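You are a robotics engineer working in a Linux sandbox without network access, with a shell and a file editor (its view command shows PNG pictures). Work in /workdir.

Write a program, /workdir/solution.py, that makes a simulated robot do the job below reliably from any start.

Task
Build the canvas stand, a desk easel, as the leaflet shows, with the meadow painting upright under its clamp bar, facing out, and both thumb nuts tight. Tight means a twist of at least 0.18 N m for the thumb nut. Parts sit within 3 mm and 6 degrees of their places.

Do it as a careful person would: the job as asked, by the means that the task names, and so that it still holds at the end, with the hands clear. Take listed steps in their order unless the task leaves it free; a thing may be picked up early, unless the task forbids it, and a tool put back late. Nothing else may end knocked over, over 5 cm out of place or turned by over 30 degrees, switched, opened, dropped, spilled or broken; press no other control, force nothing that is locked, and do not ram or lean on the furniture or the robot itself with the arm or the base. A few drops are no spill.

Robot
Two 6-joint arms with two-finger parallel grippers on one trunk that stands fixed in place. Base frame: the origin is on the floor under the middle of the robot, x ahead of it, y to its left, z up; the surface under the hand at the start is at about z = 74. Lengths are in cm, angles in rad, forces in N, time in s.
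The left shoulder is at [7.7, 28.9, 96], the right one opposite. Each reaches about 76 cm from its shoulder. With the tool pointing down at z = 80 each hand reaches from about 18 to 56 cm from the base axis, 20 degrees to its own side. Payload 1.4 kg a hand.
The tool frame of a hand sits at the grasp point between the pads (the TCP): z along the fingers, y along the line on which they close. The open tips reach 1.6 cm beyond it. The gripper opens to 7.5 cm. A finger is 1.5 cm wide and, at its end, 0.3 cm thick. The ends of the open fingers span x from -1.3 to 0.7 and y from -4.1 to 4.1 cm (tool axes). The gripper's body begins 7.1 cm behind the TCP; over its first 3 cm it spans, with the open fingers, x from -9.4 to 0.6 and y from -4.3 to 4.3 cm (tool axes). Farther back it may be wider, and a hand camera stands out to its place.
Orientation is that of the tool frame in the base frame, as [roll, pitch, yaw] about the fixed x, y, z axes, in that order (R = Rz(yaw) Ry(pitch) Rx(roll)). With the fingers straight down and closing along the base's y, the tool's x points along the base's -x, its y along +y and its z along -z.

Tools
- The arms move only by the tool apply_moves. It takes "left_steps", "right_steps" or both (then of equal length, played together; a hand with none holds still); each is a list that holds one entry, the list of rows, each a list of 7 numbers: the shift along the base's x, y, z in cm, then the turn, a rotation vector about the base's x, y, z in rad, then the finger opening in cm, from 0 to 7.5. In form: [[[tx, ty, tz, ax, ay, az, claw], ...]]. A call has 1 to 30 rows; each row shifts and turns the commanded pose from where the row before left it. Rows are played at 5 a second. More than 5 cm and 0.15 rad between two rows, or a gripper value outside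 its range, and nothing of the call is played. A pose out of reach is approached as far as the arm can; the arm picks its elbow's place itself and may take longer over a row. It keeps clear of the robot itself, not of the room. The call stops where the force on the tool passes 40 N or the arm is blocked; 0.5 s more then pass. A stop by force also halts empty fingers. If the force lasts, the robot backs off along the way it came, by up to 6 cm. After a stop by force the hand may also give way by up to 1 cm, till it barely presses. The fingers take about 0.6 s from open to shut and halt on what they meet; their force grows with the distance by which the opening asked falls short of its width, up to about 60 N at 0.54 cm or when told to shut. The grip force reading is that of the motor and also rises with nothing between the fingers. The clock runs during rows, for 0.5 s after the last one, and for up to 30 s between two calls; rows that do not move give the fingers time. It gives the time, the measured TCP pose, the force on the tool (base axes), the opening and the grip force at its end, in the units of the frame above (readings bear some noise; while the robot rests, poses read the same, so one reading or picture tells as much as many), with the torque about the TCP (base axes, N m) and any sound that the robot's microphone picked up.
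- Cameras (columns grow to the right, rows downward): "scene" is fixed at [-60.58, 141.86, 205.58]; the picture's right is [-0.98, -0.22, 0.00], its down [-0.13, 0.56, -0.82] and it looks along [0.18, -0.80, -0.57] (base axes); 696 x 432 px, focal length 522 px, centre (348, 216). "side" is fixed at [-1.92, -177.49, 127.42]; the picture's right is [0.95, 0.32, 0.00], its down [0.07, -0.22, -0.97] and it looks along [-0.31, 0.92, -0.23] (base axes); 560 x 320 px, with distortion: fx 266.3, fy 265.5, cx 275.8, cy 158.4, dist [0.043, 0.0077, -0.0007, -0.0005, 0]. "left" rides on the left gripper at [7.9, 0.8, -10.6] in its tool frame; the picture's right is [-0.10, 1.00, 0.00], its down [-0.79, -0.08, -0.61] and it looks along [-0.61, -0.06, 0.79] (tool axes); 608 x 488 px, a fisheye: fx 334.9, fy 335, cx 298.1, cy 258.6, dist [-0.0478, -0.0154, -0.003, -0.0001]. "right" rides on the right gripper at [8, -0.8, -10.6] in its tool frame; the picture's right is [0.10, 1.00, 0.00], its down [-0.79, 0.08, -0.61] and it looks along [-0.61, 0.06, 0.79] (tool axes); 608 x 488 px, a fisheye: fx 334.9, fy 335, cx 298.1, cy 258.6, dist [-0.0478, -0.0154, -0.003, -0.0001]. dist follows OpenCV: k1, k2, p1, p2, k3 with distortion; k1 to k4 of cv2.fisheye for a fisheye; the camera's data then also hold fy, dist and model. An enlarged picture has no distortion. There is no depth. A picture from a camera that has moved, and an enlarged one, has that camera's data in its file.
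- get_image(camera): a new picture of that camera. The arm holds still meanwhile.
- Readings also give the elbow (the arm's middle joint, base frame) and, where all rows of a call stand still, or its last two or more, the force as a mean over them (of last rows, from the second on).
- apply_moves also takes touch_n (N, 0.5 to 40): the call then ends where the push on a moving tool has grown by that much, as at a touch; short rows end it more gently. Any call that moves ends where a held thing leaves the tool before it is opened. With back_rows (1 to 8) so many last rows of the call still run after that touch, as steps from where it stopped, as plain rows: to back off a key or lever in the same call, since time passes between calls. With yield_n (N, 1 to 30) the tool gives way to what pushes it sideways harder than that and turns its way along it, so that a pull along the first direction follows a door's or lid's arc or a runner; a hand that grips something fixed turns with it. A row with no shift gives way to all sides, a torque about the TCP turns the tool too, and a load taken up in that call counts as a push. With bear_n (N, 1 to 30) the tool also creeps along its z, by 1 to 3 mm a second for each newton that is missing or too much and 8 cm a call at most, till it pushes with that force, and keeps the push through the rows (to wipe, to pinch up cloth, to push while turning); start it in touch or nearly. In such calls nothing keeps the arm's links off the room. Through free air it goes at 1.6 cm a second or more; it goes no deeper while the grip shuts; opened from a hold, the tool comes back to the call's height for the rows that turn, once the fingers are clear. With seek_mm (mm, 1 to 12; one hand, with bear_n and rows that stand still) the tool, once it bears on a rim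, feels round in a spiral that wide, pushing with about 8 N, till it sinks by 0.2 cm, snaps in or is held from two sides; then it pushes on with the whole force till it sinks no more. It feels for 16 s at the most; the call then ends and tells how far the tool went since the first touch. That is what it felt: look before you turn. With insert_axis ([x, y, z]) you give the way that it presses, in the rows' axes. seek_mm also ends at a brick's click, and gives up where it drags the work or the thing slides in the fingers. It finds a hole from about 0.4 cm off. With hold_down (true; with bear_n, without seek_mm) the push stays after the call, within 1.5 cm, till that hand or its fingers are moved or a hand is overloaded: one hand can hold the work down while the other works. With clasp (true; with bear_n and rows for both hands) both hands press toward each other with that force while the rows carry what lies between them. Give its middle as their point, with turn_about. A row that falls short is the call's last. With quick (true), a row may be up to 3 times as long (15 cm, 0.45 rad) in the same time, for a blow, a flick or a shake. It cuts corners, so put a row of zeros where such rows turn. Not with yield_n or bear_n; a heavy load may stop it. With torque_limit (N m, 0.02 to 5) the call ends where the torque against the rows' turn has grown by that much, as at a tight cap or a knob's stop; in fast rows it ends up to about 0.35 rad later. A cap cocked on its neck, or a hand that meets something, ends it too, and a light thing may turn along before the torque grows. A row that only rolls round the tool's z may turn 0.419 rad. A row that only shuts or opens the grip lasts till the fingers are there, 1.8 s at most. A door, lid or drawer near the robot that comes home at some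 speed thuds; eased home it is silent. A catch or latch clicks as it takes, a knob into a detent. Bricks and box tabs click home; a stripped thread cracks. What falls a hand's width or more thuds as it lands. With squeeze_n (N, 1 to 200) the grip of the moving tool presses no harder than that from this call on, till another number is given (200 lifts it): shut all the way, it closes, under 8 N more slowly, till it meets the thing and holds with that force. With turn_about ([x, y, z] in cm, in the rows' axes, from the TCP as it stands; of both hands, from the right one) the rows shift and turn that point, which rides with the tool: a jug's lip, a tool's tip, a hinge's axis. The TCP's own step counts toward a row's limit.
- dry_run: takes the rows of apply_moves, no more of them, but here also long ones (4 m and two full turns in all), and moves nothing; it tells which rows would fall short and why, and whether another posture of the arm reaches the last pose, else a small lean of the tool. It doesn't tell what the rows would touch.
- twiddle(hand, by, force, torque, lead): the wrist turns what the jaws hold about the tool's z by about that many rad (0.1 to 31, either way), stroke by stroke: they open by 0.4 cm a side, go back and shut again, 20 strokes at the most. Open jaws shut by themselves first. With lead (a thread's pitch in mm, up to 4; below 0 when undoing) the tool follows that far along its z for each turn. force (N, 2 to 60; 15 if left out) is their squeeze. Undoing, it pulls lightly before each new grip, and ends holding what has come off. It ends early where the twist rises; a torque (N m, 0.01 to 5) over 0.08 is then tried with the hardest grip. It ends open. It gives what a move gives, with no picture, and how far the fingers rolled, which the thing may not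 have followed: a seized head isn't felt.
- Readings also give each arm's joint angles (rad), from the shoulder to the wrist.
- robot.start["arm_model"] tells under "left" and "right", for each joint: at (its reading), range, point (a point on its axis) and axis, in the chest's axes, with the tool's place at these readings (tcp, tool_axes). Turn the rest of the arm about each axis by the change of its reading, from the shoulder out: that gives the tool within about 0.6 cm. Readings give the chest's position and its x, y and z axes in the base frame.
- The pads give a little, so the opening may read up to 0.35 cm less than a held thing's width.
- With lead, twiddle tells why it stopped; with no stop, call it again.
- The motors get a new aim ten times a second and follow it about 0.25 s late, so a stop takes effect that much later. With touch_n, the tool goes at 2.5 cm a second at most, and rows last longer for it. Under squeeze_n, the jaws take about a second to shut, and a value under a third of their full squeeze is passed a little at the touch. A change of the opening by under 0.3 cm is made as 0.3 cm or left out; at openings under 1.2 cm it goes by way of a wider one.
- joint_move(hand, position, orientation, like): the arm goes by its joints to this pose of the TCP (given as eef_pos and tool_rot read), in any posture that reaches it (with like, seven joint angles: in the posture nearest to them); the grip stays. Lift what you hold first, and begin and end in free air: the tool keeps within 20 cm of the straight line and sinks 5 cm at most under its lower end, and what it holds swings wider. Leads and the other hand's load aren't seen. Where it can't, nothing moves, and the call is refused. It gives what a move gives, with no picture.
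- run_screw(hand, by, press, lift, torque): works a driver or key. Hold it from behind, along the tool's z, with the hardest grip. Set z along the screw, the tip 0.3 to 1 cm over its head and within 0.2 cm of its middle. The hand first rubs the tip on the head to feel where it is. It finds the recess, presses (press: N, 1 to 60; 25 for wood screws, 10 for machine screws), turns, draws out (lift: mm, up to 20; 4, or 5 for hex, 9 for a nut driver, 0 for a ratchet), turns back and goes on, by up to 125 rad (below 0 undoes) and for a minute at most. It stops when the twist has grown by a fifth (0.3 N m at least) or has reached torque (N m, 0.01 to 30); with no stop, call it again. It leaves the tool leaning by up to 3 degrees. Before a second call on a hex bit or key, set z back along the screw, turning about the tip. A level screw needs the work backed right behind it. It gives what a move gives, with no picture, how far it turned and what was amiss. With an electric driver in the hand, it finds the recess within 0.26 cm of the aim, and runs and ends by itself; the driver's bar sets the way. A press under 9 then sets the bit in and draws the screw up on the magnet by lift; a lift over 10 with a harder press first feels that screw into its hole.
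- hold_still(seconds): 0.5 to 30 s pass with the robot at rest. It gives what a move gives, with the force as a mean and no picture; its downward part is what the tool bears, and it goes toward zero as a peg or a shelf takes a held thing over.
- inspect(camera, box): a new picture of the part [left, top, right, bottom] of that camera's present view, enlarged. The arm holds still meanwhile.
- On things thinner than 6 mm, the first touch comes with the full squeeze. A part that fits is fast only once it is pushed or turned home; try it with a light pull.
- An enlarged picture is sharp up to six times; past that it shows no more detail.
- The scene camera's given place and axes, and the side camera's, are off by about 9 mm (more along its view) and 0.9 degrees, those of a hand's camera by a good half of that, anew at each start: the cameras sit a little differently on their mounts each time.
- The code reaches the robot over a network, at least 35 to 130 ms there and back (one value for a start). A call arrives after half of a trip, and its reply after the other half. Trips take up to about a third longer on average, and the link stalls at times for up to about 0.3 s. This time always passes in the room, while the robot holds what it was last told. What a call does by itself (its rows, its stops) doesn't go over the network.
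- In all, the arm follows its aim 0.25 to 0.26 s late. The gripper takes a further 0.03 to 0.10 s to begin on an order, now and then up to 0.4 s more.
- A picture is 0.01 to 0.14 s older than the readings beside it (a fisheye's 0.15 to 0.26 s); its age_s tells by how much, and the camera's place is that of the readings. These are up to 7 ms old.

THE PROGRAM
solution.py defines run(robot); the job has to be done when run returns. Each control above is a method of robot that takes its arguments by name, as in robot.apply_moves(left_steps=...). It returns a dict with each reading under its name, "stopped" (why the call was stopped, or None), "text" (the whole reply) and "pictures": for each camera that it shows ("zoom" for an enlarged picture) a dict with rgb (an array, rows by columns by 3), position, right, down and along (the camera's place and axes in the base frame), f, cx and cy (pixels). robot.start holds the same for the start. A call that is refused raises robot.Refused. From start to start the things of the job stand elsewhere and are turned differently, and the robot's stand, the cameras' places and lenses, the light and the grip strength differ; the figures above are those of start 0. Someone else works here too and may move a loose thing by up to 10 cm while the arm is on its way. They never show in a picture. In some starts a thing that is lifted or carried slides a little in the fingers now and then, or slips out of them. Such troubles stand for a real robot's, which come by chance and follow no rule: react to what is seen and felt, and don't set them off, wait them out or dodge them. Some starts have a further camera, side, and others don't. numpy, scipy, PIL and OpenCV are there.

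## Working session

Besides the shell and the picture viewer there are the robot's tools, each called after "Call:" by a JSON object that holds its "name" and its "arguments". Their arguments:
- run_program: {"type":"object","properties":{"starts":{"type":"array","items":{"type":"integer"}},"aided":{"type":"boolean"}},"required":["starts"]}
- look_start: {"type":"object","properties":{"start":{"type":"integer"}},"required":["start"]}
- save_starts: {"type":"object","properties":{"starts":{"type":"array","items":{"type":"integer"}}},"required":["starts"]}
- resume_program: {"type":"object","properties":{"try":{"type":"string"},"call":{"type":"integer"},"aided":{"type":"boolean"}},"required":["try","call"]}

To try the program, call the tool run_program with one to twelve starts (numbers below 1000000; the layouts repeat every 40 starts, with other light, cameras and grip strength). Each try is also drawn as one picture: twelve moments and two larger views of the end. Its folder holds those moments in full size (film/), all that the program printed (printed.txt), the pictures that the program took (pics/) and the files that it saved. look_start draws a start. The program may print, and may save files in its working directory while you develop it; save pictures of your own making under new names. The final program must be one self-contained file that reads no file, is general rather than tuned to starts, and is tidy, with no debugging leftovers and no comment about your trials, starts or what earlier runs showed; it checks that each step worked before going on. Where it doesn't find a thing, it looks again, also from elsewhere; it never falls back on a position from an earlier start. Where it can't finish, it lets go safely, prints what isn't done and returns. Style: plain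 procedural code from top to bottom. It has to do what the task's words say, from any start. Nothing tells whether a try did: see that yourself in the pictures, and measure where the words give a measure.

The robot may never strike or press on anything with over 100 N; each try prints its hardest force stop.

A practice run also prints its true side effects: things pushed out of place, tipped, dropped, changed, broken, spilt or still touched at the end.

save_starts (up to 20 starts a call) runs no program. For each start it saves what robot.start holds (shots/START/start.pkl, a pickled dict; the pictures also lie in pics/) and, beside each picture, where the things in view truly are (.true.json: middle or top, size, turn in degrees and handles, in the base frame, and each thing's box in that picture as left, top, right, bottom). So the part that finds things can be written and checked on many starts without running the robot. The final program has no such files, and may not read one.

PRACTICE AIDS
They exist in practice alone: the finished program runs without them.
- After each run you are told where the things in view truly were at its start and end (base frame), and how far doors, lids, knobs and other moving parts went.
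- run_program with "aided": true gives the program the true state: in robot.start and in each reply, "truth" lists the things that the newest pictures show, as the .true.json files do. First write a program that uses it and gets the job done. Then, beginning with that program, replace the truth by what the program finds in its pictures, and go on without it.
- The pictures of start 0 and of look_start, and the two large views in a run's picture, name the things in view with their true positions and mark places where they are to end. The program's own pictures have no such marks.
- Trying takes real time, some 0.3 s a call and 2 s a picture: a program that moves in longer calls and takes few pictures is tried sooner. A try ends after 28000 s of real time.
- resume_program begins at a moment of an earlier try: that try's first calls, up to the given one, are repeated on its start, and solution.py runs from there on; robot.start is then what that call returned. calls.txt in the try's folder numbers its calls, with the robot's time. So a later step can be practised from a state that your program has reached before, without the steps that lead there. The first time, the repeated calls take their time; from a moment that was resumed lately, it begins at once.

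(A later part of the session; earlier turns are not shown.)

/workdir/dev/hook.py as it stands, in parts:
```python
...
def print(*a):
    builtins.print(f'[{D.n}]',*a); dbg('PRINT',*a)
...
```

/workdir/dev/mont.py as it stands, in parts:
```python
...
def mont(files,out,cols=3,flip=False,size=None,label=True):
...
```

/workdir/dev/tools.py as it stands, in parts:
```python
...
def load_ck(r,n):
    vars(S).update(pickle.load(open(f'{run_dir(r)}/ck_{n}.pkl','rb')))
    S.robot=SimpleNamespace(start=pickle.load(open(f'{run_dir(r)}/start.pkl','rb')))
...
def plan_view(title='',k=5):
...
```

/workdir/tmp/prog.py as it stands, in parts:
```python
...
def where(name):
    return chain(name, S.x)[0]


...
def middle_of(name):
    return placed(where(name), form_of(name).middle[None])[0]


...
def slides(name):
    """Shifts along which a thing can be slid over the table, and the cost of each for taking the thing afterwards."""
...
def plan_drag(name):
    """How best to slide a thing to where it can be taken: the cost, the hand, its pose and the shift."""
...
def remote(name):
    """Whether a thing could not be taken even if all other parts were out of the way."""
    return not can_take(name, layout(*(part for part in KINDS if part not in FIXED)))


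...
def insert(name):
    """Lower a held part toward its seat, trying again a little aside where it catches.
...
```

View /workdir/tmp/b.png

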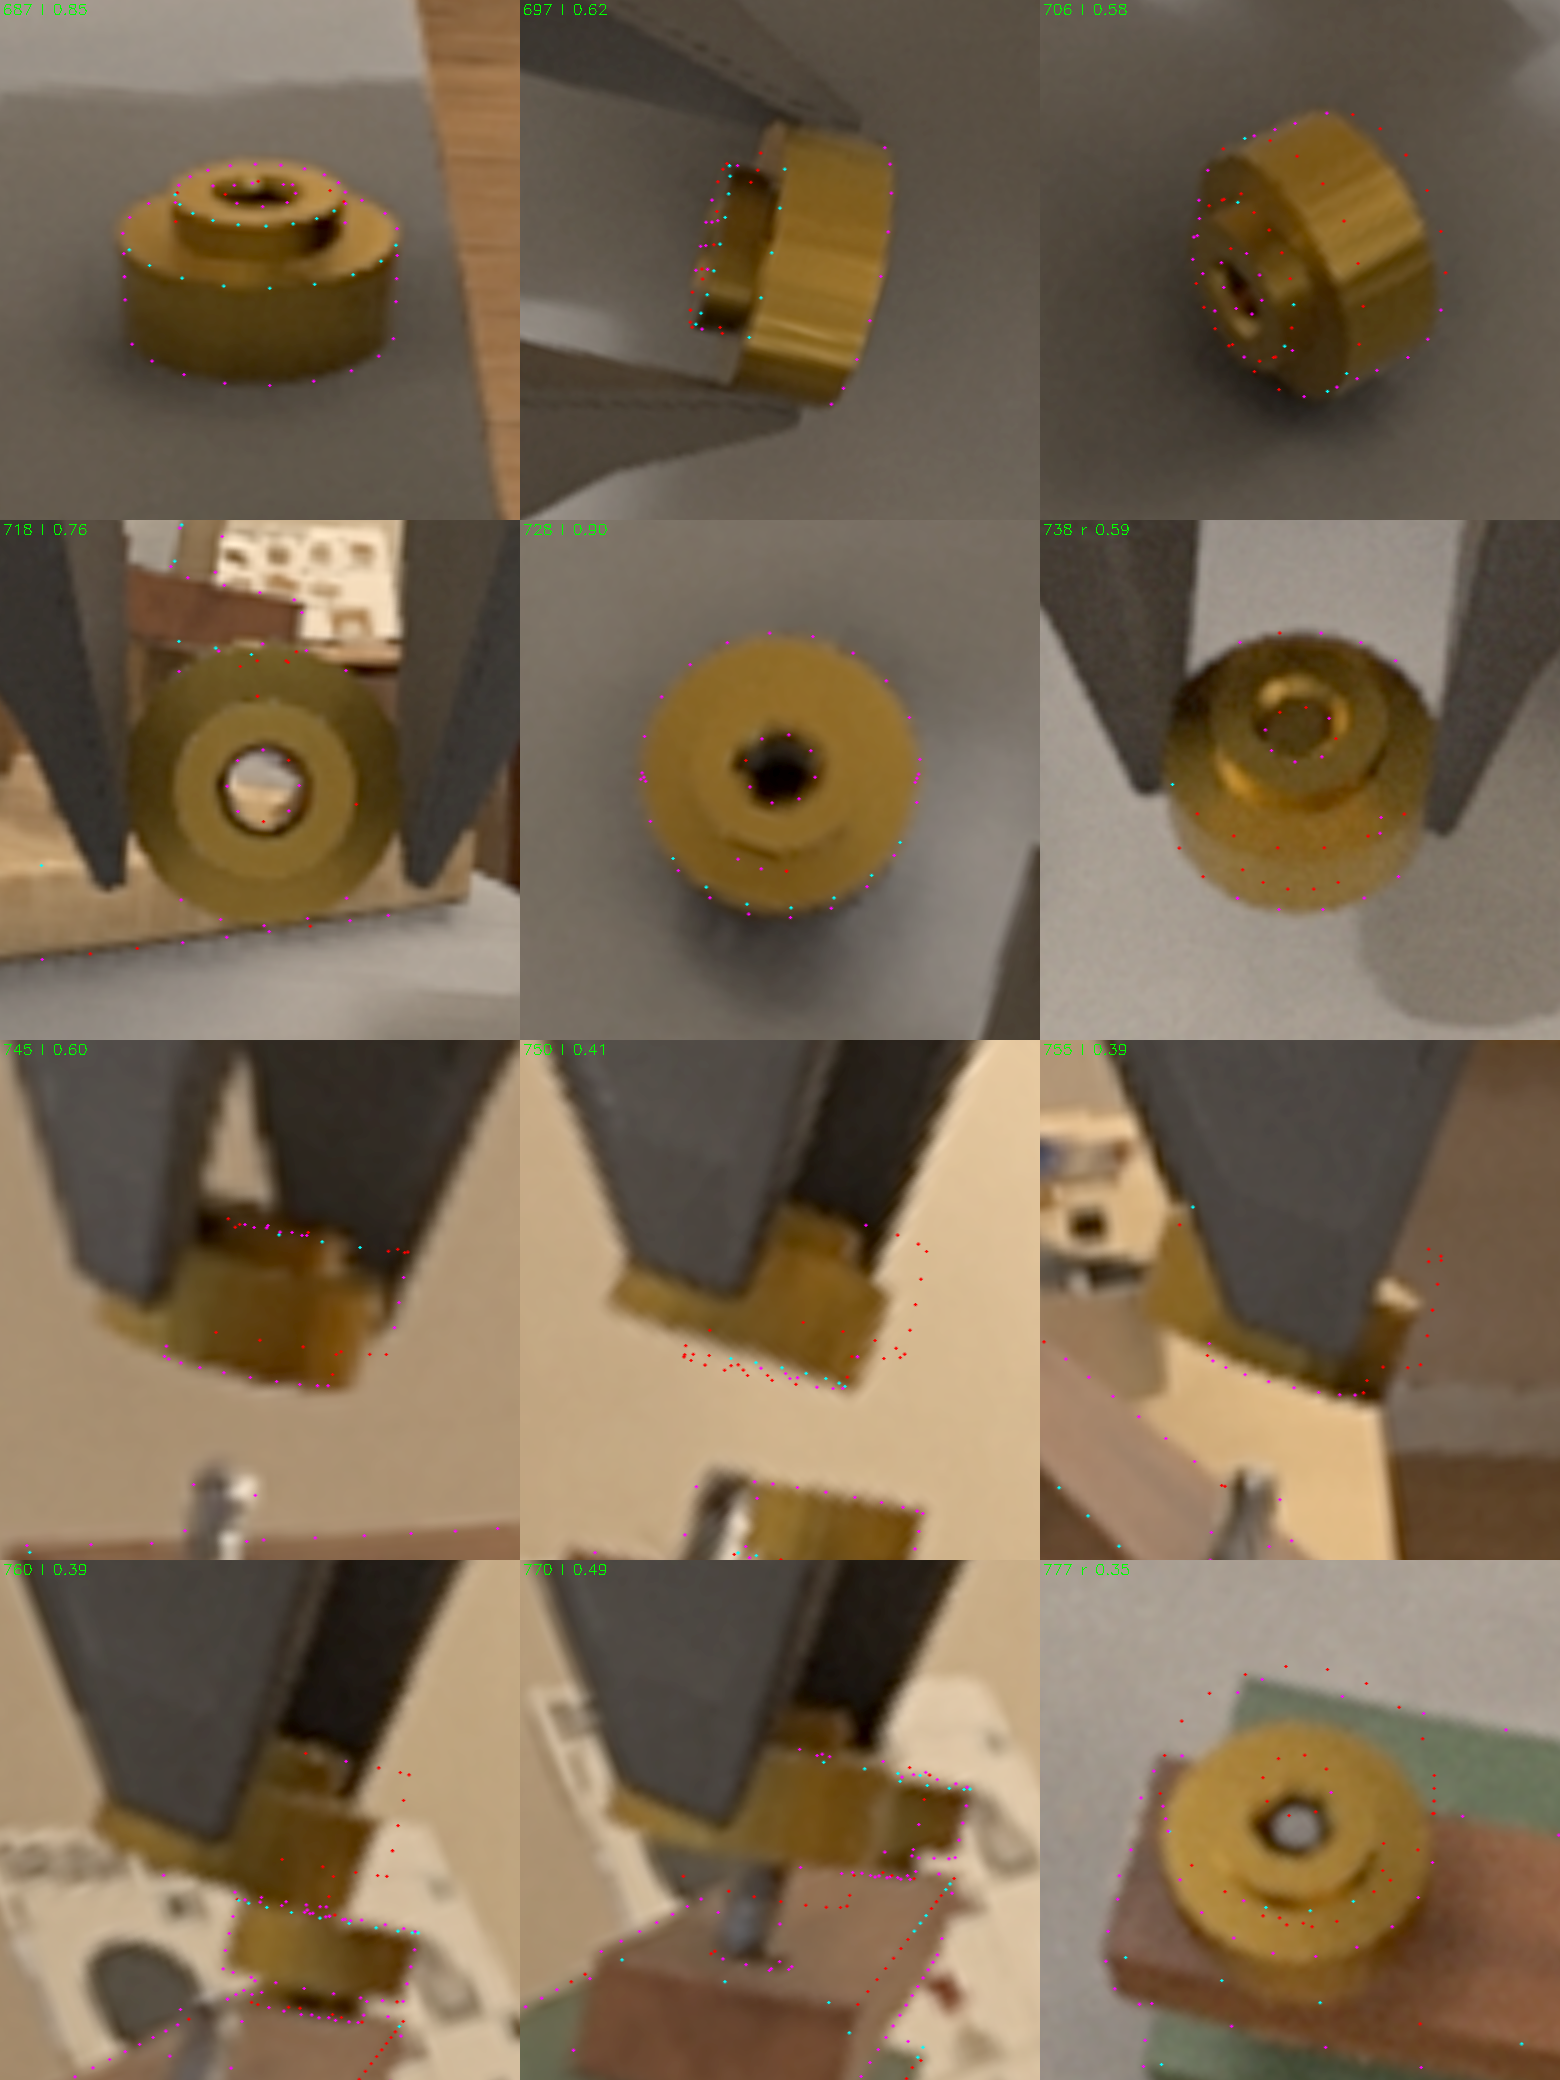

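```bash
cd /workdir && cat > tmp/g1.py <<'E'
import sys; sys.path.insert(0,'/workdir/dev')
from tools import *
r=sys.argv[1]; name=sys.argv[2]; ims=[]
for n in map(int,sys.argv[3:]):
    load_ck(r,n); t=time.time()
    sh,c=slides(name); o=np.argsort(c)[:5]
    print(n,'at',middle_of(name),'up',where(name)[2,:3],'remote',remote(name),'slides',len(sh),[(sh[k][:2,3].round(1).tolist(),round(c[k],1)) for k in o])
    for _ in range(2):
        cost,*plan=plan_drag(name); print('  plan',round(cost,2),*([plan[0],plan[1][:3,3],plan[1][:3,2],plan[2][:2,3]] if plan else []),round(time.time()-t))
    ims.append(plan_view(n,4))
mont(ims,'tmp/a.png',3)
E
ls runs/035_start94/ck_* | sed 's/.*ck_//; s/.pkl//' | sort -n | tr '\n' ' '; python3 tmp/g1.py 035_start94 "nut 2" 32 49 107 621 | sed 's/np.float64//g'; grep -n "SPINS\b" src/2_shapes.py; python3 dev/ov.py 035_start94 3 500 36 46 49 >/dev/null; cp tmp/a.png tmp/b.png; python3 tmp/g1.py 035_start94 "nut 2" 32 107 >/dev/null
```

```text
0 32 49 58 68 78 87 98 107 119 205 217 260 314 367 422 432 438 480 523 559 621 623 32 at [70.526 -1.185 74.674] up [-0.    -0.001  1.   ] remote True slides 120 [([-5.4, 3.3], (1.3)), ([-3.6, -6.1], (1.4)), ([-5.1, 2.2], (1.4)), ([-5.8, 4.5], (1.4)), ([-4.8, -8.1], (1.4))]
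  plan 8.69 right [71.335 -3.575 76.244] [ 0.743  0.105 -0.661] [-2.232  2.895] 3
  plan 3.63 right [71.231 -3.602 76.239] [ 0.776  0.018 -0.631] [-4.264  5.679] 4
49 at [69.533  4.79  74.701] up [-0. -0.  1.] remote True slides 120 [([-5.6, -1.5], (1.1)), ([-5.3, -0.5], (1.1)), ([-4.0, -1.0], (1.1)), ([-6.0, -1.2], (1.1)), ([-5.7, -0.2], (1.1))]
  plan inf 3
  plan inf 4
107 at [69.615  4.665 74.682] up [-0. -0.  1.] remote True slides 120 [([-2.8, -2.0], (0.9)), ([-2.3, -2.6], (0.9)), ([-4.3, -1.8], (0.9)), ([-4.0, -3.6], (1.0)), ([-5.7, -1.3], (1.0))]
  plan inf 5
  plan inf 7
621 at [69.674  4.712 74.666] up [ 0.001 -0.001  1.   ] remote True slides 120 [([-3.3, -2.1], (0.9)), ([-3.2, -2.5], (0.9)), ([-4.3, -1.2], (0.9)), ([-4.1, -1.8], (0.9)), ([-4.2, -2.8], (1.0))]
  plan inf 4
  plan inf 6
126:SPINS = turn(2, np.arange(24) * PI / 12)
167:                     lies=ROLLS[:3], twins=SPINS),
168:        "cup": shape([drum(0, 4.2, 1.85, "pale")], circle(4.2 * Z, 1.52, Z, -1, "pale"), lies=ROLLS[:3], twins=SPINS),
```

View /workdir/tmp/a.png

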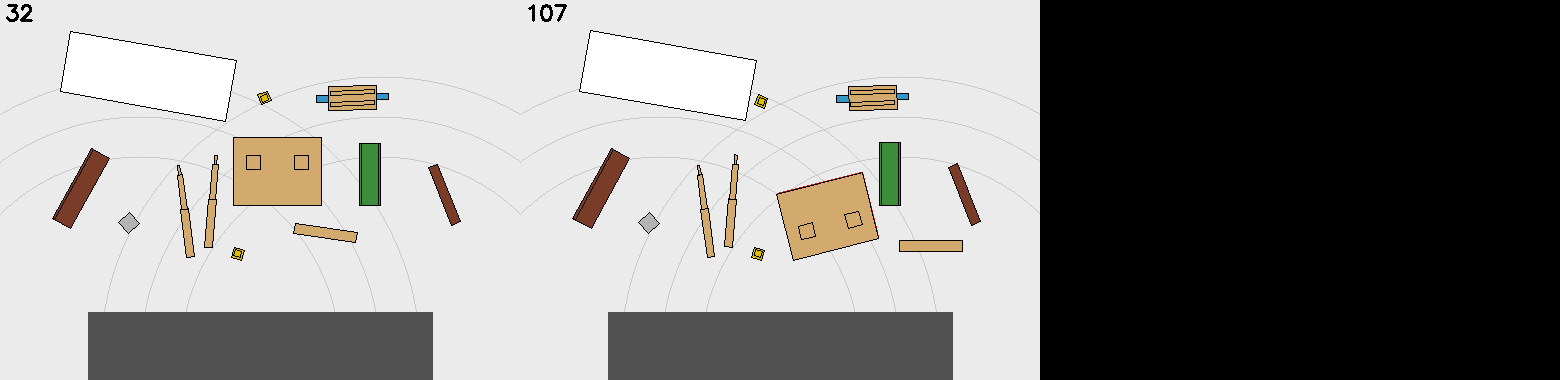

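```bash
cd /workdir; wc -l src/*.py; cat src/8_steps.py
```

```text
   128 src/1_geometry.py
   205 src/2_shapes.py
    81 src/3_arms.py
   134 src/4_estimate.py
   411 src/5_vision.py
   141 src/6_planning.py
   213 src/6b_grips.py
   147 src/7_motion.py
   586 src/8_steps.py
   273 src/8b_mount.py
    82 src/8c_screw.py
    65 src/9_main.py
  2466 total
# ------------------------------------------------------------------------------------ finding things

def gaze(hand, eye, target, roll):
    """Tool poses that put the hand's camera at the eye with the target in the free part of its picture."""
    outward = unit((eye - S.arm[hand].root[:3, 3]) * (1, 1, 0))
    return aimed(eye, target - eye, -Z - outward) @ turn(2, roll) @ turn(1, 0.28) @ at(*-S.arm[hand].mount[:3, 3])


def drop_doubles():
    """Two things cannot be in one place; a small one may be mistaken for its twin or for a piece of a bigger one."""
    for pair in (UPRIGHTS, NUTS):
        if set(pair) <= set(S.things) and length(middle_of(pair[0]) - middle_of(pair[1])) < 1.3:
            forget(max(pair, key=lambda name: S.things[name].parent == "table"))
    lying = [name for name in ("base", *SEATS) if name in S.things and S.things[name].parent == "table"]
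    lying.sort(key=lambda name: form_of(name).half.prod(1).sum())
    for k, name in enumerate(lying):
        if any(gap_to(form_of(bigger), where(bigger), middle_of(name)[None]) < -0.2 for bigger in lying[k + 1:]):
            forget(name)


def look(hand, focus=None, radius=None):
    """Take a picture and update the belief.  A thing that is missing from its place is searched for."""
    pic = snap(hand, focus, radius)
    pic.shares = absorb(pic)
    for name, share in pic.shares.items():
        thing = S.things[name]
        if share > GOOD + 0.1:
            thing.trust = min(thing.trust + 1, 2)
        elif share < 0.3 and thing.parent == "table" and focus is None and shown_share(pic, name) > (0.2 if children(name) else 0.5):
            thing.trust -= 1 + (share < 0.12)
            if thing.trust < 0 and not children(name):
                forget(name)
    drop_doubles()
    if focus is None:
        chart_table(pic)
        search(pic, [name for name in KINDS if name not in S.things or S.things[name].trust <= 0])
    return pic


def search(pic, names):
    for name in names:
        if name != "rest":
            discover(pic, name)
        elif "painting" in S.things and "painting" not in S.handled:
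            settle(pic, name, [where("painting") @ at(z=-REST_FLOOR)])


def viewpoints(hand, points, distances, heights, busy):
    """Postures, best first, from which a hand's camera sees the points while the other arm is in the busy postures."""
    count, focus = 2500, points.mean(0)
    bearing, height, far, roll = S.random.uniform(*zip((-PI, PI), heights, distances, (-1.5, 1.5)), (count, 4)).T
    eyes = focus + far[:, None] * np.stack([np.cos(bearing) * np.cos(height), np.sin(bearing) * np.cos(height), np.sin(height)], -1)
    joints, room = reach(hand, gaze(hand, eyes, focus, roll))
    keep = np.nonzero(room > 0.12)[0][:400]
    keep = keep[arm_gap(hand, joints[keep], S.arm[hand].opening, layout()) > 2.6]
    keep = keep[mutual_gap(hand, joints[keep], busy) > 4.5]
    balls, solids, scores = ball_centres(OTHER[hand], busy[0], S.arm[OTHER[hand]].opening), scenery(S.x), []
    for eye in eyes[keep]:
        sight = unit(points - eye)
        ahead = np.minimum((balls - eye) @ sight.T, length(points - eye))
        covered = (length(eye + ahead[..., None] * sight - balls[:, None]) < BALL_RADII[:, None] + 0.2).any(0)
        scores.append(np.mean(~covered & ~hidden(solids, eye, points - 1.5 * sight)))
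    return joints[keep], eyes[keep], np.array(scores) + 0.1 * np.minimum(room[keep], 0.3)


def go_to_best(hand, postures, scores):
    """Move to the best posture that has a free way; tells whether there was one."""
    for k in np.argsort(-scores)[:4]:
        way = route(hand, postures[k])
        if way is not None:
            follow(hand, way, 1.3)
            return True
    return False


def view(place, nearest=25):
    """Look at a place from above, with a hand that is free; from a smaller distance the look is a slanting one."""
    for hand in sorted(HANDS, key=lambda hand: -SIDE[hand] * place[1] + S.random.normal(0, 12)):
        if not children(hand):
            set_claw(hand, 7.5)
            points = np.maximum(place, (0, -99, TABLE_Z + 1.5)) + S.random.uniform(-4, 4, (12, 3)) * (1, 1, 0)
            postures, eyes, scores = viewpoints(hand, points, (nearest, 2 * nearest), (0.6, 0.06 * nearest), true_joints(OTHER[hand])[None])
            if go_to_best(hand, postures, scores + S.random.uniform(0, 0.3, len(scores)) - length(eyes - place) / 40 * (nearest < 25)):
                return look(hand)
    return None


def find(name):
    """See to it that a thing's place is known, looking from more and more places.
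    A close look tells which way up a thing lies that may have tumbled."""
    looks = 0
    for attempt in range(26):
        if name in S.things and name in S.tumbled and looks < 6:
            looks += 1
            pic = view(middle_of(name), min(15 + form_of(name).reach / 2, 24))
            if pic and discover(pic, name):
                S.tumbled.remove(name)
                S.things[name].trust = 2
        elif name in S.things and S.things[name].trust > 0:
            return
        elif name in S.things:
            view(middle_of(name))
        elif name in S.last_seen and attempt < 5:
            view(np.append(S.random.normal(S.last_seen[name].pose[:2, 3], 3 * attempt), TABLE_Z))
        else:
            view(np.array([(68, 36, 54)[attempt % 3], (-30, 0, 30, -45, -12, 15, 45)[attempt % 7], TABLE_Z]))
    raise Trouble(f"the {name} was not found")


def survey():
    """Look over the table from several sides with each hand, to find the things and to learn the arms' errors."""
    for hand in HANDS:
        pic = prepare(hand, S.robot.start["pictures"][hand])
        commit(*fit(pic, [hand], S.x, (28, 20, 14, 9, 6, 4, 3, 2))[:2])
        follow(hand, [true_joints(hand) - (0, 0.15, 0.05, 0, 0, 0)])
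    views = (((20, 14, 113), (50, 5), 0), ((22, 30, 116), (68, 20), 0), ((26, 44, 110), (44, 36), 0.1),
             ((36, 26, 116), (45, 5), 1.0), ((28, 0, 108), (48, -12), -0.6), ((34, 8, 114), (52, 16), -1.3),
             ((20, 22, 100), (58, 0), 0.4))
    for hand in HANDS:
        go_to_best(OTHER[hand], [HOME[OTHER[hand]]], np.zeros(1))
        for eye, target, roll in views:
            mirror = np.array([1, SIDE[hand], 1])
            joints = reach(hand, gaze(hand, eye * mirror, (*target, TABLE_Z) * mirror, roll * SIDE[hand]))[0]
            if go_to_best(hand, [np.clip(joints, JOINT_LOW + 0.12, JOINT_HIGH - 0.12)], np.zeros(1)):
                look(hand)


# ------------------------------------------------------------------------------------ handling things

def holder(name):
    """The hand that holds a thing, or None."""
    return S.things[name].parent if name in S.things and S.things[name].parent in HANDS else None


def tool_for(name, T):
    """The tool pose that brings a held thing to T."""
    return T @ inv(S.things[name].pose)


def close_on(hand, name, twin, k, tip=0.0):
    """Bring the open fingers round a thing by sight and close them, with its grip number k."""
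    grips, resting = GRIPS[KINDS[name]], not holder(name)
    grip, width = grips.pose[k], grips.width[k]
    retwin(name, form_of(name).twins[twin])
    planned = tipping(where(name), grip, tip, 0)
    away = backed(planned, 5, 0.8 * resting)
    S.shunned[hand].append(reach(hand, planned)[0])  # taken back below, if all goes well
    set_claw(hand, width + PLAY + 3 * tip)
    travel(hand, reach(hand, away)[0])
    for distance in (0.8, 0):
        share = look(hand).shares.get(name, 1)
        goal = tipping(where(name), grip, tip, 0) if name in S.things else EYE
        far, angle = apart(goal, planned)
        if max(far / 1.5, angle / 0.2) > (1 if resting else 2) or (share < 0.35 and distance and resting):
            if name in S.things:
                S.things[name].trust = min(S.things[name].trust, int(share > GOOD))
                loosen(name, slack(name) / 4)
            glide(hand, away, tries=1)
            raise Trouble(f"the {name} is not where it was")
        if glide(hand, backed(goal, distance, 0.8 * resting), tip=PAD) > 0.9:
            glide(hand, away, tries=1)
            raise Trouble(f"the {hand} hand does not get to the {name}")
    S.handled.add(name)
    T = where(name)
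    for share in (0.2, 0.4, 0.6, 0.8, 1) if tip else ():
        S.arm[hand].claw = width + 0.9 + 3.2 * tip * (1 - share)
        straight(hand, tipping(T, grip, tip, share), 0.15)
    set_claw(hand, 0, SQUEEZE.get(KINDS[name], 200))
    if not -0.5 < S.arm[hand].opening - width < 0.3:
        set_claw(hand, width + PLAY + 3 * tip)
        loosen(name, slack(name))
        glide(hand, away, tries=1)
        look(hand)
        raise Trouble(f"the fingers did not close on the {name}")
    offset = step_of(inv(where(hand)) @ where(name) @ grip) * (0, 1, 0, 1, 0, 1) * (tip == 0)
    put(name, hand, where(hand) @ nudge(offset) @ inv(grip), np.zeros((6, 6)))
    S.arm[hand].hold = S.arm[hand].opening
    S.shunned[hand].pop()
    loosen(name, slack(name) / 4 + shifted(spread(0.025, 0.05), grip))


def take(hand, name, way, k):
    """Pick a thing up; way is the number of its twin turn or, for the painting, of the angle of tipping."""
    if name == "painting":
        close_on(hand, name, 0, k, TIPS[way])
        glide(hand, tool_for(name, where(name) @ at(z=4.5)), 0.2, tries=1)
    else:
        close_on(hand, name, way, k)
        glide(hand, at(z=4.5) @ where(hand), tries=1)
    look(hand)


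def hand_over(name, T, twin, k):
    """Hold a thing out at T and take it with the other hand."""
    giver = holder(name)
    travel(giver, reach(giver, tool_for(name, T))[0])
    if S.setbacks % 2 == 0:  # seen end on, a bar may mislead the giver
        look(giver)
    close_on(OTHER[giver], name, twin, k)
    set_claw(giver, S.arm[giver].opening + PLAY)
    glide(giver, where(giver) @ at(z=-5), tries=1)
    look(OTHER[giver])


def let_go(name, parent, T, covariance):
    """Open the fingers, leave the thing at T to its new parent and draw the hand back."""
    hand = holder(name)
    put(name, parent, T, covariance)
    set_claw(hand, S.arm[hand].hold + RELEASE + 0.1)
    glide(hand, backed(where(hand), 5), tries=1)
    return look(hand)


def put_down(name, spot):
    """Set a held thing on the table."""
    hand = holder(name)
    spot = spot @ form_of(name).twins[table_cost(hand, name, spot, layout(), present_grip(name)).argmin()]
    travel(hand, reach(hand, tool_for(name, at(z=4.5) @ spot))[0])
    for height in (0.8, 0):
        look(hand)
        if height and thing_gap(name, spot[None], layout())[0] < 0.5:
            raise Trouble(f"the place for the {name} is taken")
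        glide(hand, tool_for(name, at(z=height) @ spot), 0.3, tries=1 + (height > 0))
    lie = at(*(middle_of(name) - placed(spot, form_of(name).middle[None])[0])[:2]) @ spot
    if form_of(name).round and lie[2, 2] < 0.99:
        S.tumbled.add(name)
    let_go(name, "table", lie, table_spread(lie, 0.05, 0.4))


SETTLING = 0.2  # a hand cannot give a round thing a full quarter turn at the table; this much it settles by itself


def free_spots(name, world):
    """Random poses in which a thing could lie on the table, clear of everything else."""
    form, count = form_of(name), 6000
    x, y, yaw = S.random.uniform((22, -58, -PI), (66, 58, PI), (count, 3)).T
    if name == "base":
        x[::4], y[::4] = S.random.normal(S.site[:2, 3], 2.5, (count // 4, 2)).T
    lies = np.array(form.lies)[np.maximum(S.random.integers(-2 * len(form.lies), len(form.lies), count), 0)]
    if form.round:
        lies = np.array([on_table(form, way) for way in turn(0, np.array([0, 0, SETTLING, PI / 2, PI / 2 + SETTLING]))])[np.arange(count) % 5]
    spots = at(x, y) @ turn(2, yaw) @ lies
    spots = spots[table_margin(placed(spots, form.skin[::9])).min(-1) > (-2 if name == "base" else 3 if form.round else 1)]
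    for other in world:
        spots = spots[gap_to(*other, placed(spots, form.skin[::9])) > 1.5]
    return spots[thing_gap(name, spots, world) > 1.5][:150 if form.round else 500]


def cheapest(name, spots, world, options):
    """For each spot the least cost at which one of the hands' grips can be used there, and that hand and grip."""
    totals, choices = [np.full((len(spots), 1), np.inf)], [(None, 0)]
    for hand, grips in options.items():
        if len(grips.cost) and len(spots):
            totals.append(table_cost(hand, name, spots, world, grips).min(1) + grips.cost)
            choices += [(hand, k) for k in grips.number]
    totals = np.hstack(totals)
    return totals.min(1), [choices[k] for k in totals.argmin(1)]


def plan_move(name, offered, wanted):
    """Where on the table to put a thing, held with an offered grip, so that a wanted or at least a better grip
    can be taken.  Returns the cost, the hand, its grip number and the spot."""
    world, form, grips = layout(name), form_of(name), GRIPS[KINDS[name]]
    later = world + (stand_before(name, S.site) if name != "base" else [])
    spots, offered = free_spots(name, later), {hand: few(offered[hand], 0, 18 + 12 * form.round) for hand in offered}
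    usual = on_table(form, turn(0, SETTLING)) if form.round else form.lies[0]
    fit_for_it = np.isfinite([table_cost(hand, name, at(36, 30 * SIDE[hand]) @ usual, [], grips) for hand in HANDS]).any((0, 1))
    asked = {hand: few(grips, np.where(fit_for_it, np.minimum(wanted[hand], 5 if form.round else np.inf), np.inf), 16 + 8 * form.round)
             for hand in HANDS}
    handy = (8 + 6 * (1 - (spots @ inv(form.lies[0]))[:, 2, 2]) + 0.1 * length(spots[:, :2, 3] - (36, 0))
             + 0.4 * (HORIZON - thing_gap(name, spots, later)))
    for now, then, keep in ((None, None, 150 if form.round else 60), (world, later, 1)):
        first, choices = cheapest(name, spots, now, offered)
        total = first + np.minimum(cheapest(name, spots, then, asked)[0], handy) + 0.1 * (HORIZON - thing_gap(name, spots, later))
        total += 2 * (np.abs(spots[:, 2, :3]).max(1) < 0.99)
        order = np.argsort(total)[:min(keep, np.isfinite(total).sum())]
        if not len(order):
            return (np.inf,)
        spots, handy, choice = spots[order], handy[order], choices[order[0]]
    return total.min(), *choice, spots[0]


def pick_costs(name, world):
    """For each hand the cost of picking the thing up where it is, for each way and grip."""
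    grips, T = GRIPS[KINDS[name]], where(name)
    luck = S.random.uniform(0, 0.03 + 0.15 * S.setbacks, len(grips.cost))
    return {hand: luck + (tipping_cost(hand, T, world, grips) if name == "painting" else table_cost(hand, name, T, world, grips))
            for hand in HANDS}


def can_take(name, world):
    return min(picks.min() for picks in pick_costs(name, world).values()) < np.inf


def can_pass(name):
    return KINDS[name] not in ("base", "nut", "cup")


def by_either_hand(name, wanted):
    """Costs of grips that are wanted or from which the thing can be passed on to a wanted one."""
    grips, costs = GRIPS[KINDS[name]], dict(wanted)
    for hand in HANDS if can_pass(name) else ():
        asked = few(grips, wanted[OTHER[hand]], 24)
        if len(asked.cost):
            costs[hand] = np.minimum(costs[hand], 1.5 + pass_costs(name, hand, grips, asked).min((1, 2)))
    return costs


def next_move(name, offered, wanted):
    """The best way on for a thing that is not held with a wanted grip: (cost, hand, grip number, action, arguments)."""
    grips, plans = GRIPS[KINDS[name]], []
    for steps in range(3 if name == "painting" else 2):
        wanted = by_either_hand(name, wanted) if steps else wanted
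        for hand in offered if can_pass(name) else ():
            cost, *plan = plan_handover(name, hand, offered[hand], few(grips, wanted[OTHER[hand]], 100))
            plans += [(cost, hand, plan[0], hand_over, plan[1:])] if plan else []
        if steps and name != "painting":
            cost, *plan = plan_move(name, offered, wanted)
            plans += [(cost + 0.5, *plan[:2], put_down, plan[2:])] if plan else []
        if plans:
            return min(plans, key=lambda plan: plan[0])
    return (np.inf,)


def wanted_grips(name, use):
    """For each hand the cost of each grip for a use; use(hand, grips) gives it for each twin turn and grip."""
    wanted = {hand: use(hand, GRIPS[KINDS[name]]).min(0) for hand in HANDS}
    if min(costs.min() for costs in wanted.values()) == np.inf:
        raise Trouble(f"no grip brings the {name} to its place")
    return wanted


def change_grip(name, use):
    """Pass a held thing to the other hand or put it down, as a step toward a grip that suits its use."""
    cost, *plan = next_move(name, {holder(name): present_grip(name)}, wanted_grips(name, use))
    if not plan:
        raise Trouble(f"no other grip was found for the {name}")
    plan[2](name, *plan[3])


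def pick_up(name, use):
    """Take a thing with a grip that suits its use or leads to one that does; failing that, slide it nearer."""
    find(name)
    grips, wanted, picks = GRIPS[KINDS[name]], wanted_grips(name, use), pick_costs(name, layout(name))
    best = min(((picks[hand].min(0) + grips.cost + wanted[hand])[k], hand, k) for hand in HANDS for k in range(len(grips.cost)))
    if best[0] > 2.5:
        cost, *plan = next_move(name, {hand: few(grips, picks[hand].min(0), 100) for hand in HANDS}, wanted)
        best = (cost, *plan[:2]) if cost + 0.7 < best[0] else best
    if best[0] < np.inf:
        take(best[1], name, picks[best[1]][:, best[2]].argmin(), best[2])
    elif not bring_in(name):
        raise Trouble(f"the {name} is out of reach")


def fetch(name, use):
    """Get a thing into a hand with a grip that suits its use."""
    for _ in range(14):
        if not holder(name):
            pick_up(name, use)
        elif use(holder(name), present_grip(name)).min() == np.inf:
            change_grip(name, use)
        else:
            return
    raise Trouble(f"no suitable grip was found for the {name}")


def fingertip_poses(name, count):
    """Random tool poses from which the shut fingers can slide a thing, and for each the way that it drives the thing.
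    The fingers hook over an edge or, driving it no way in particular, press on its top.  Either would tip a round
    thing over, so that is pushed with their flank."""
    solid, half = where(name) @ form_of(name).poses[0], form_of(name).half[0]
    bearing, tilt, roll = S.random.uniform((-PI, 0, -PI), (PI, 1.35, PI), (count, 3)).T
    poses = turn(2, bearing) @ turn(1, PI - tilt) @ turn(2, roll)
    if form_of(name).round:
        poses = poses[np.abs(poses[:, 2, 0]) < 0.4]
        drives = unit(poses[:, :3, 0] * (1, 1, 0))
        spots, level = solid[:3, 3] + 1.2 * poses[:, :3, 2] - (half[0] + 1.5) * drives, TABLE_Z + 0.9
    else:
        sides = np.vstack([np.eye(3), -np.eye(3)])[S.random.integers(6, size=count)]
        drives = -rotated(solid, sides) * (1, 1, 0)
        spots = np.where(sides, sides * (half + 1.2), np.maximum(half - 2.7, 0) * S.random.uniform(-1, 1, (count, 3)))
        spots, level = placed(solid, spots), solid[2, 3] + np.abs(solid[2, :3]) @ half
    tips = placed(poses, gripper_points(0)[:6])
    poses[:, :3, 3] = spots - tips.mean(1)
    poses[:, 2, 3] = level - tips[..., 2].min(1) + HAND_BALLS[0, 3]
    return poses, drives


def slides(name):
    """Shifts along which a thing can be slid over the table, and the cost of each for taking the thing afterwards."""
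    form, T, world = form_of(name), where(name), layout(name)
    far, heading = S.random.uniform((3, -PI), (26, PI), (900, 2)).T
    shifts = at(far * np.cos(heading), far * np.sin(heading))
    margins = table_margin(placed(np.concatenate([T[None], shifts @ T]), form.skin[::9])).min(-1)
    shifts = shifts[(margins[1:] > min(margins[0] - 0.3, 1)) & (length((shifts @ T)[:, :2, 3] - (30, 0)) < 42)]
    for share in np.linspace(0.1, 1, 10):
        gaps = thing_gap(name, (EYE + share * (shifts - EYE)) @ T, world)
        shifts = shifts[gaps > min(thing_gap(name, T[None], world)[0] - 0.2, 1)]
    shifts, grips = shifts[:120], few(GRIPS[KINDS[name]], 0, 300)
    picks = cheapest(name, (EYE + 0.85 * (shifts - EYE)) @ T, world, {hand: grips for hand in HANDS})[0]
    remote = 4 + 0.1 * length((shifts @ T)[:, :2, 3] - (40, 0)) + S.random.uniform(0, 0.5, len(shifts))
    risk = (0.1 if form.round else 0.03) * length(shifts[:, :3, 3])
    return shifts, np.minimum(picks, remote) + risk - 0.1 * thing_gap(name, shifts @ T, world)


def plan_drag(name):
    """How best to slide a thing to where it can be taken: the cost, the hand, its pose and the shift."""
    (shifts, costs), best = slides(name), (np.inf,)
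    for hand in HANDS:
        poses, drives = fingertip_poses(name, 90000)
        some = np.nonzero(reach(hand, poses)[1] > 0.06)[0][:2000]
        poses, drives, driven = poses[some], drives[some], length(drives[some]) > 0.5
        cost = path_cost(hand, np.stack([at(z=0.8) @ poses, at(z=4) @ poses]), 0, layout(), 0.35) + 0.6 * poses[:, 2, 2]
        for k in np.argsort(costs)[:60]:
            askew = (1 - drives @ unit(shifts[k][:3, 3])) * (14 if form_of(name).round else 4)
            rough = costs[k] + cost + np.where(driven, np.where(askew < 0.7, askew, np.inf), 2)
            order = np.argsort(rough)[:min(40, (rough < best[0]).sum())]
            if len(order):
                way = np.array([between(EYE, shifts[k], share) for share in (0, 0.25, 0.5, 0.75, 1)] + [at(z=4) @ shifts[k]])
                total = rough[order] + path_cost(hand, way[:, None] @ at(z=0.3 - 0.9 * driven[order]) @ poses[order], 0, layout(name), 0.35)
                best = min(best, (total.min(), hand, poses[order[total.argmin()]], shifts[k]), key=lambda plan: plan[0])
    return best


def drag(name, hand, touch, shift):
    """Slide a thing that no grip reaches a stretch of its way with the fingertips, unless they drop off it."""
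    before, press = middle_of(name), dict(bear_n=(7 if name == "base" else 2) + min(S.setbacks, 3), insert_axis=[0, 0, -1])
    travel(OTHER[hand], HOME[OTHER[hand]])
    set_claw(hand, 2.5)
    travel(hand, reach(hand, at(z=4) @ touch)[0])
    if look(hand).shares.get(name, 1) < 0.35 or name not in S.things or length(middle_of(name) - before) > 1.5:
        return
    set_claw(hand, 0)
    glide(hand, at(*(middle_of(name) - before + 0.1 * Z)) @ touch, 0.3, tries=2)
    stopped, slid = play(hand, np.tile(np.r_[0.06 * unit(shift[:3, 3]), ZERO], (15, 1)), **press), np.zeros(2)
    start = where(hand)
    for _ in range(3):
        left = shift[:2, 3] - slid
        if not stopped and length(left) > 1 and where(hand)[2, 3] > start[2, 3] - 0.8:
            stopped = straight(hand, at(*unit(left) * min(length(left), 4.5)) @ where(hand), 0.15, **press)
            slid = (where(hand) - start)[:2, 3]
            dbg('   slid',slid,round(where(hand)[2, 3]-start[2, 3],2),S.reply[hand+'_ft_force'])
    after = at(*slid) @ where(name)
    put(name, "table", after, table_spread(after, 0.3, 2))
    S.things[name].trust = 0
    S.handled.add(name)
    S.tumbled.add(name)
    for _ in range(4):
        if where(hand)[2, 3] < start[2, 3] + 4:
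            straight(hand, at(z=start[2, 3] + 5.5 - where(hand)[2, 3]) @ where(hand))
    set_claw(hand, 2.5)
    look(hand)


def bring_in(name, worth=np.inf):
    """Slide a thing that cannot be taken toward a better place, if a plan costs less than this.  Tells whether it did."""
    cost, *plan = plan_drag(name)
    if cost < worth:
        drag(name, *plan)
    return cost < worth


def set_aside(name):
    """Leave a part that is held on the table."""
    hand = holder(name)
    if hand:
        cost, *plan = plan_move(name, {hand: present_grip(name)}, {hand: 0 for hand in HANDS})
        if not plan:
            raise Trouble(f"no place was found for the {name}")
        put_down(name, plan[2])


# ------------------------------------------------------------------------------------ the building site

FIXED = ("leaflet", "painting", "rest")


def mounting_costs(name, site, world):
    return {hand: seat_cost(hand, name, site, world, GRIPS[KINDS[name]]).min(0) for hand in HANDS}


def loose_parts():
    return [name for name in SEATS if name != "painting" and name in S.things and S.things[name].parent == "table"]


def in_the_way(name, sites):
    return thing_gap("base", sites, [(form_of(name), where(name))]) < 1.6


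def remote(name):
    """Whether a thing could not be taken even if all other parts were out of the way."""
    return not can_take(name, layout(*(part for part in KINDS if part not in FIXED)))


def choose_site():
    """A pose for the base where the arms can reach every seat, the studs above all."""
    x, y, swing, side = grid(np.arange(38, 51, 1.5), np.arange(10, 29, 2), (-0.12, 0, 0.12, 0.25, 0.4), (1, -1))
    sites = at(x, side * y, TABLE_Z) @ turn(2, PI / 2 - side * swing)
    fixed = [(form_of(name), where(name)) for name in FIXED if name in S.things]
    gap, margin = thing_gap("base", sites, fixed), table_margin(placed(sites, form_of("base").skin[::3])).min(-1)
    rough = 0.25 * (HORIZON - gap) + 0.4 * np.maximum(1 - margin, 0) + np.where((gap > 0.8) & (margin > -4), 0, np.inf)
    for name in loose_parts():
        rough += in_the_way(name, sites) * (0.5 + S.setbacks * S.random.uniform(0, 1))
        if remote(name):
            shoulder = min((S.arm[hand].root[:3, 3] for hand in HANDS), key=lambda place: length(place - middle_of(name)))
            aside = np.cross(unit((middle_of(name) - shoulder) * (1, 1, 0)), sites[:, :3, 3] - shoulder)[:, 2]
            rough += 0.5 * np.maximum(17 - np.abs(aside), 0)
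    axial = few(GRIPS["nut"], np.where(GRIPS["nut"].pose[:, 2, 2] < -0.99, 0, np.inf), 1)
    for k in np.nonzero(np.isfinite(rough))[0]:
        rough[k] += sum(seat_cost(HANDS[int(side[k] < 0)], nut, sites[k], None, axial).min() for nut in ("nut 1", "nut 2"))
    best = (np.inf, None)
    for k in [k for s in (1, -1) for k in np.argsort(np.where(side == s, rough, np.inf))[:10:2] if np.isfinite(rough[k])]:
        cost = rough[k]
        for name in SEATS:
            world = fixed[:1 if name == "painting" else 3] + stand_before(name, sites[k])
            wanted = mounting_costs(name, sites[k], world)
            cost += min((wanted[hand] + GRIPS[KINDS[name]].cost).min() for hand in HANDS)
            if name == "painting":
                cost += min(8, *(picks.min() for picks in pick_costs(name, world).values()))
        best = min(best, (cost, k), key=lambda option: option[0])
    if best[1] is None:
        raise Trouble("there is no room to build the stand within reach")
    return sites[best[1]]


def shut_in(name):
    """Whether a part can be picked up now but no longer when its turn has come."""
    gone = list(SEATS)[:list(SEATS).index(name) + 1]
    return can_take(name, layout(name)) and not can_take(name, layout("base", *gone) + stand_before(name, S.site))


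def clear_site():
    """Move aside what lies on the site or would be shut in behind the stand."""
    for _ in range(14):
        for name in SEATS:
            set_aside(name)
            find(name)
        for name in [name for name in loose_parts() if in_the_way(name, S.site[None])[0] or shut_in(name)]:
            picks = pick_costs(name, layout(name))
            wanted = by_either_hand(name, mounting_costs(name, S.site, stand_before(name, S.site)))
            cost, *plan = plan_move(name, {hand: few(GRIPS[KINDS[name]], picks[hand].min(0)) for hand in HANDS}, wanted)
            if plan:
                hand, k, spot = plan
                take(hand, name, picks[hand][:, k].argmin(), k)
                put_down(name, spot)
                break
        else:
            return


def site_is_taken():
    return any(in_the_way(name, S.site[None])[0] for name in loose_parts())


def gather():
    """While nothing tall is in the way, bring in the remote parts for which one slide will do."""
    for name in loose_parts():
        for _ in range(3):
            if not (remote(name) and bring_in(name, 4)):
                break
            find(name)


def place_base():
    """Set the base at a site where the stand can be built."""
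    for name in SEATS:
        set_aside(name)
    if holder("base") and site_is_taken():
        set_aside("base")
    if not holder("base"):
        for name in ("base", *SEATS):
            find(name)
        for _ in range(3):
            if not can_take("base", layout("base")) and bring_in("base"):
                find("base")
        gather()
        if S.site is None:
            S.site = choose_site()
        clear_site()
        if site_is_taken():
            S.site = None
            raise Trouble("the place for the base could not be cleared")
    fetch("base", lambda hand, grips: table_cost(hand, "base", S.site, layout("base"), grips))
    put_down("base", S.site)
```

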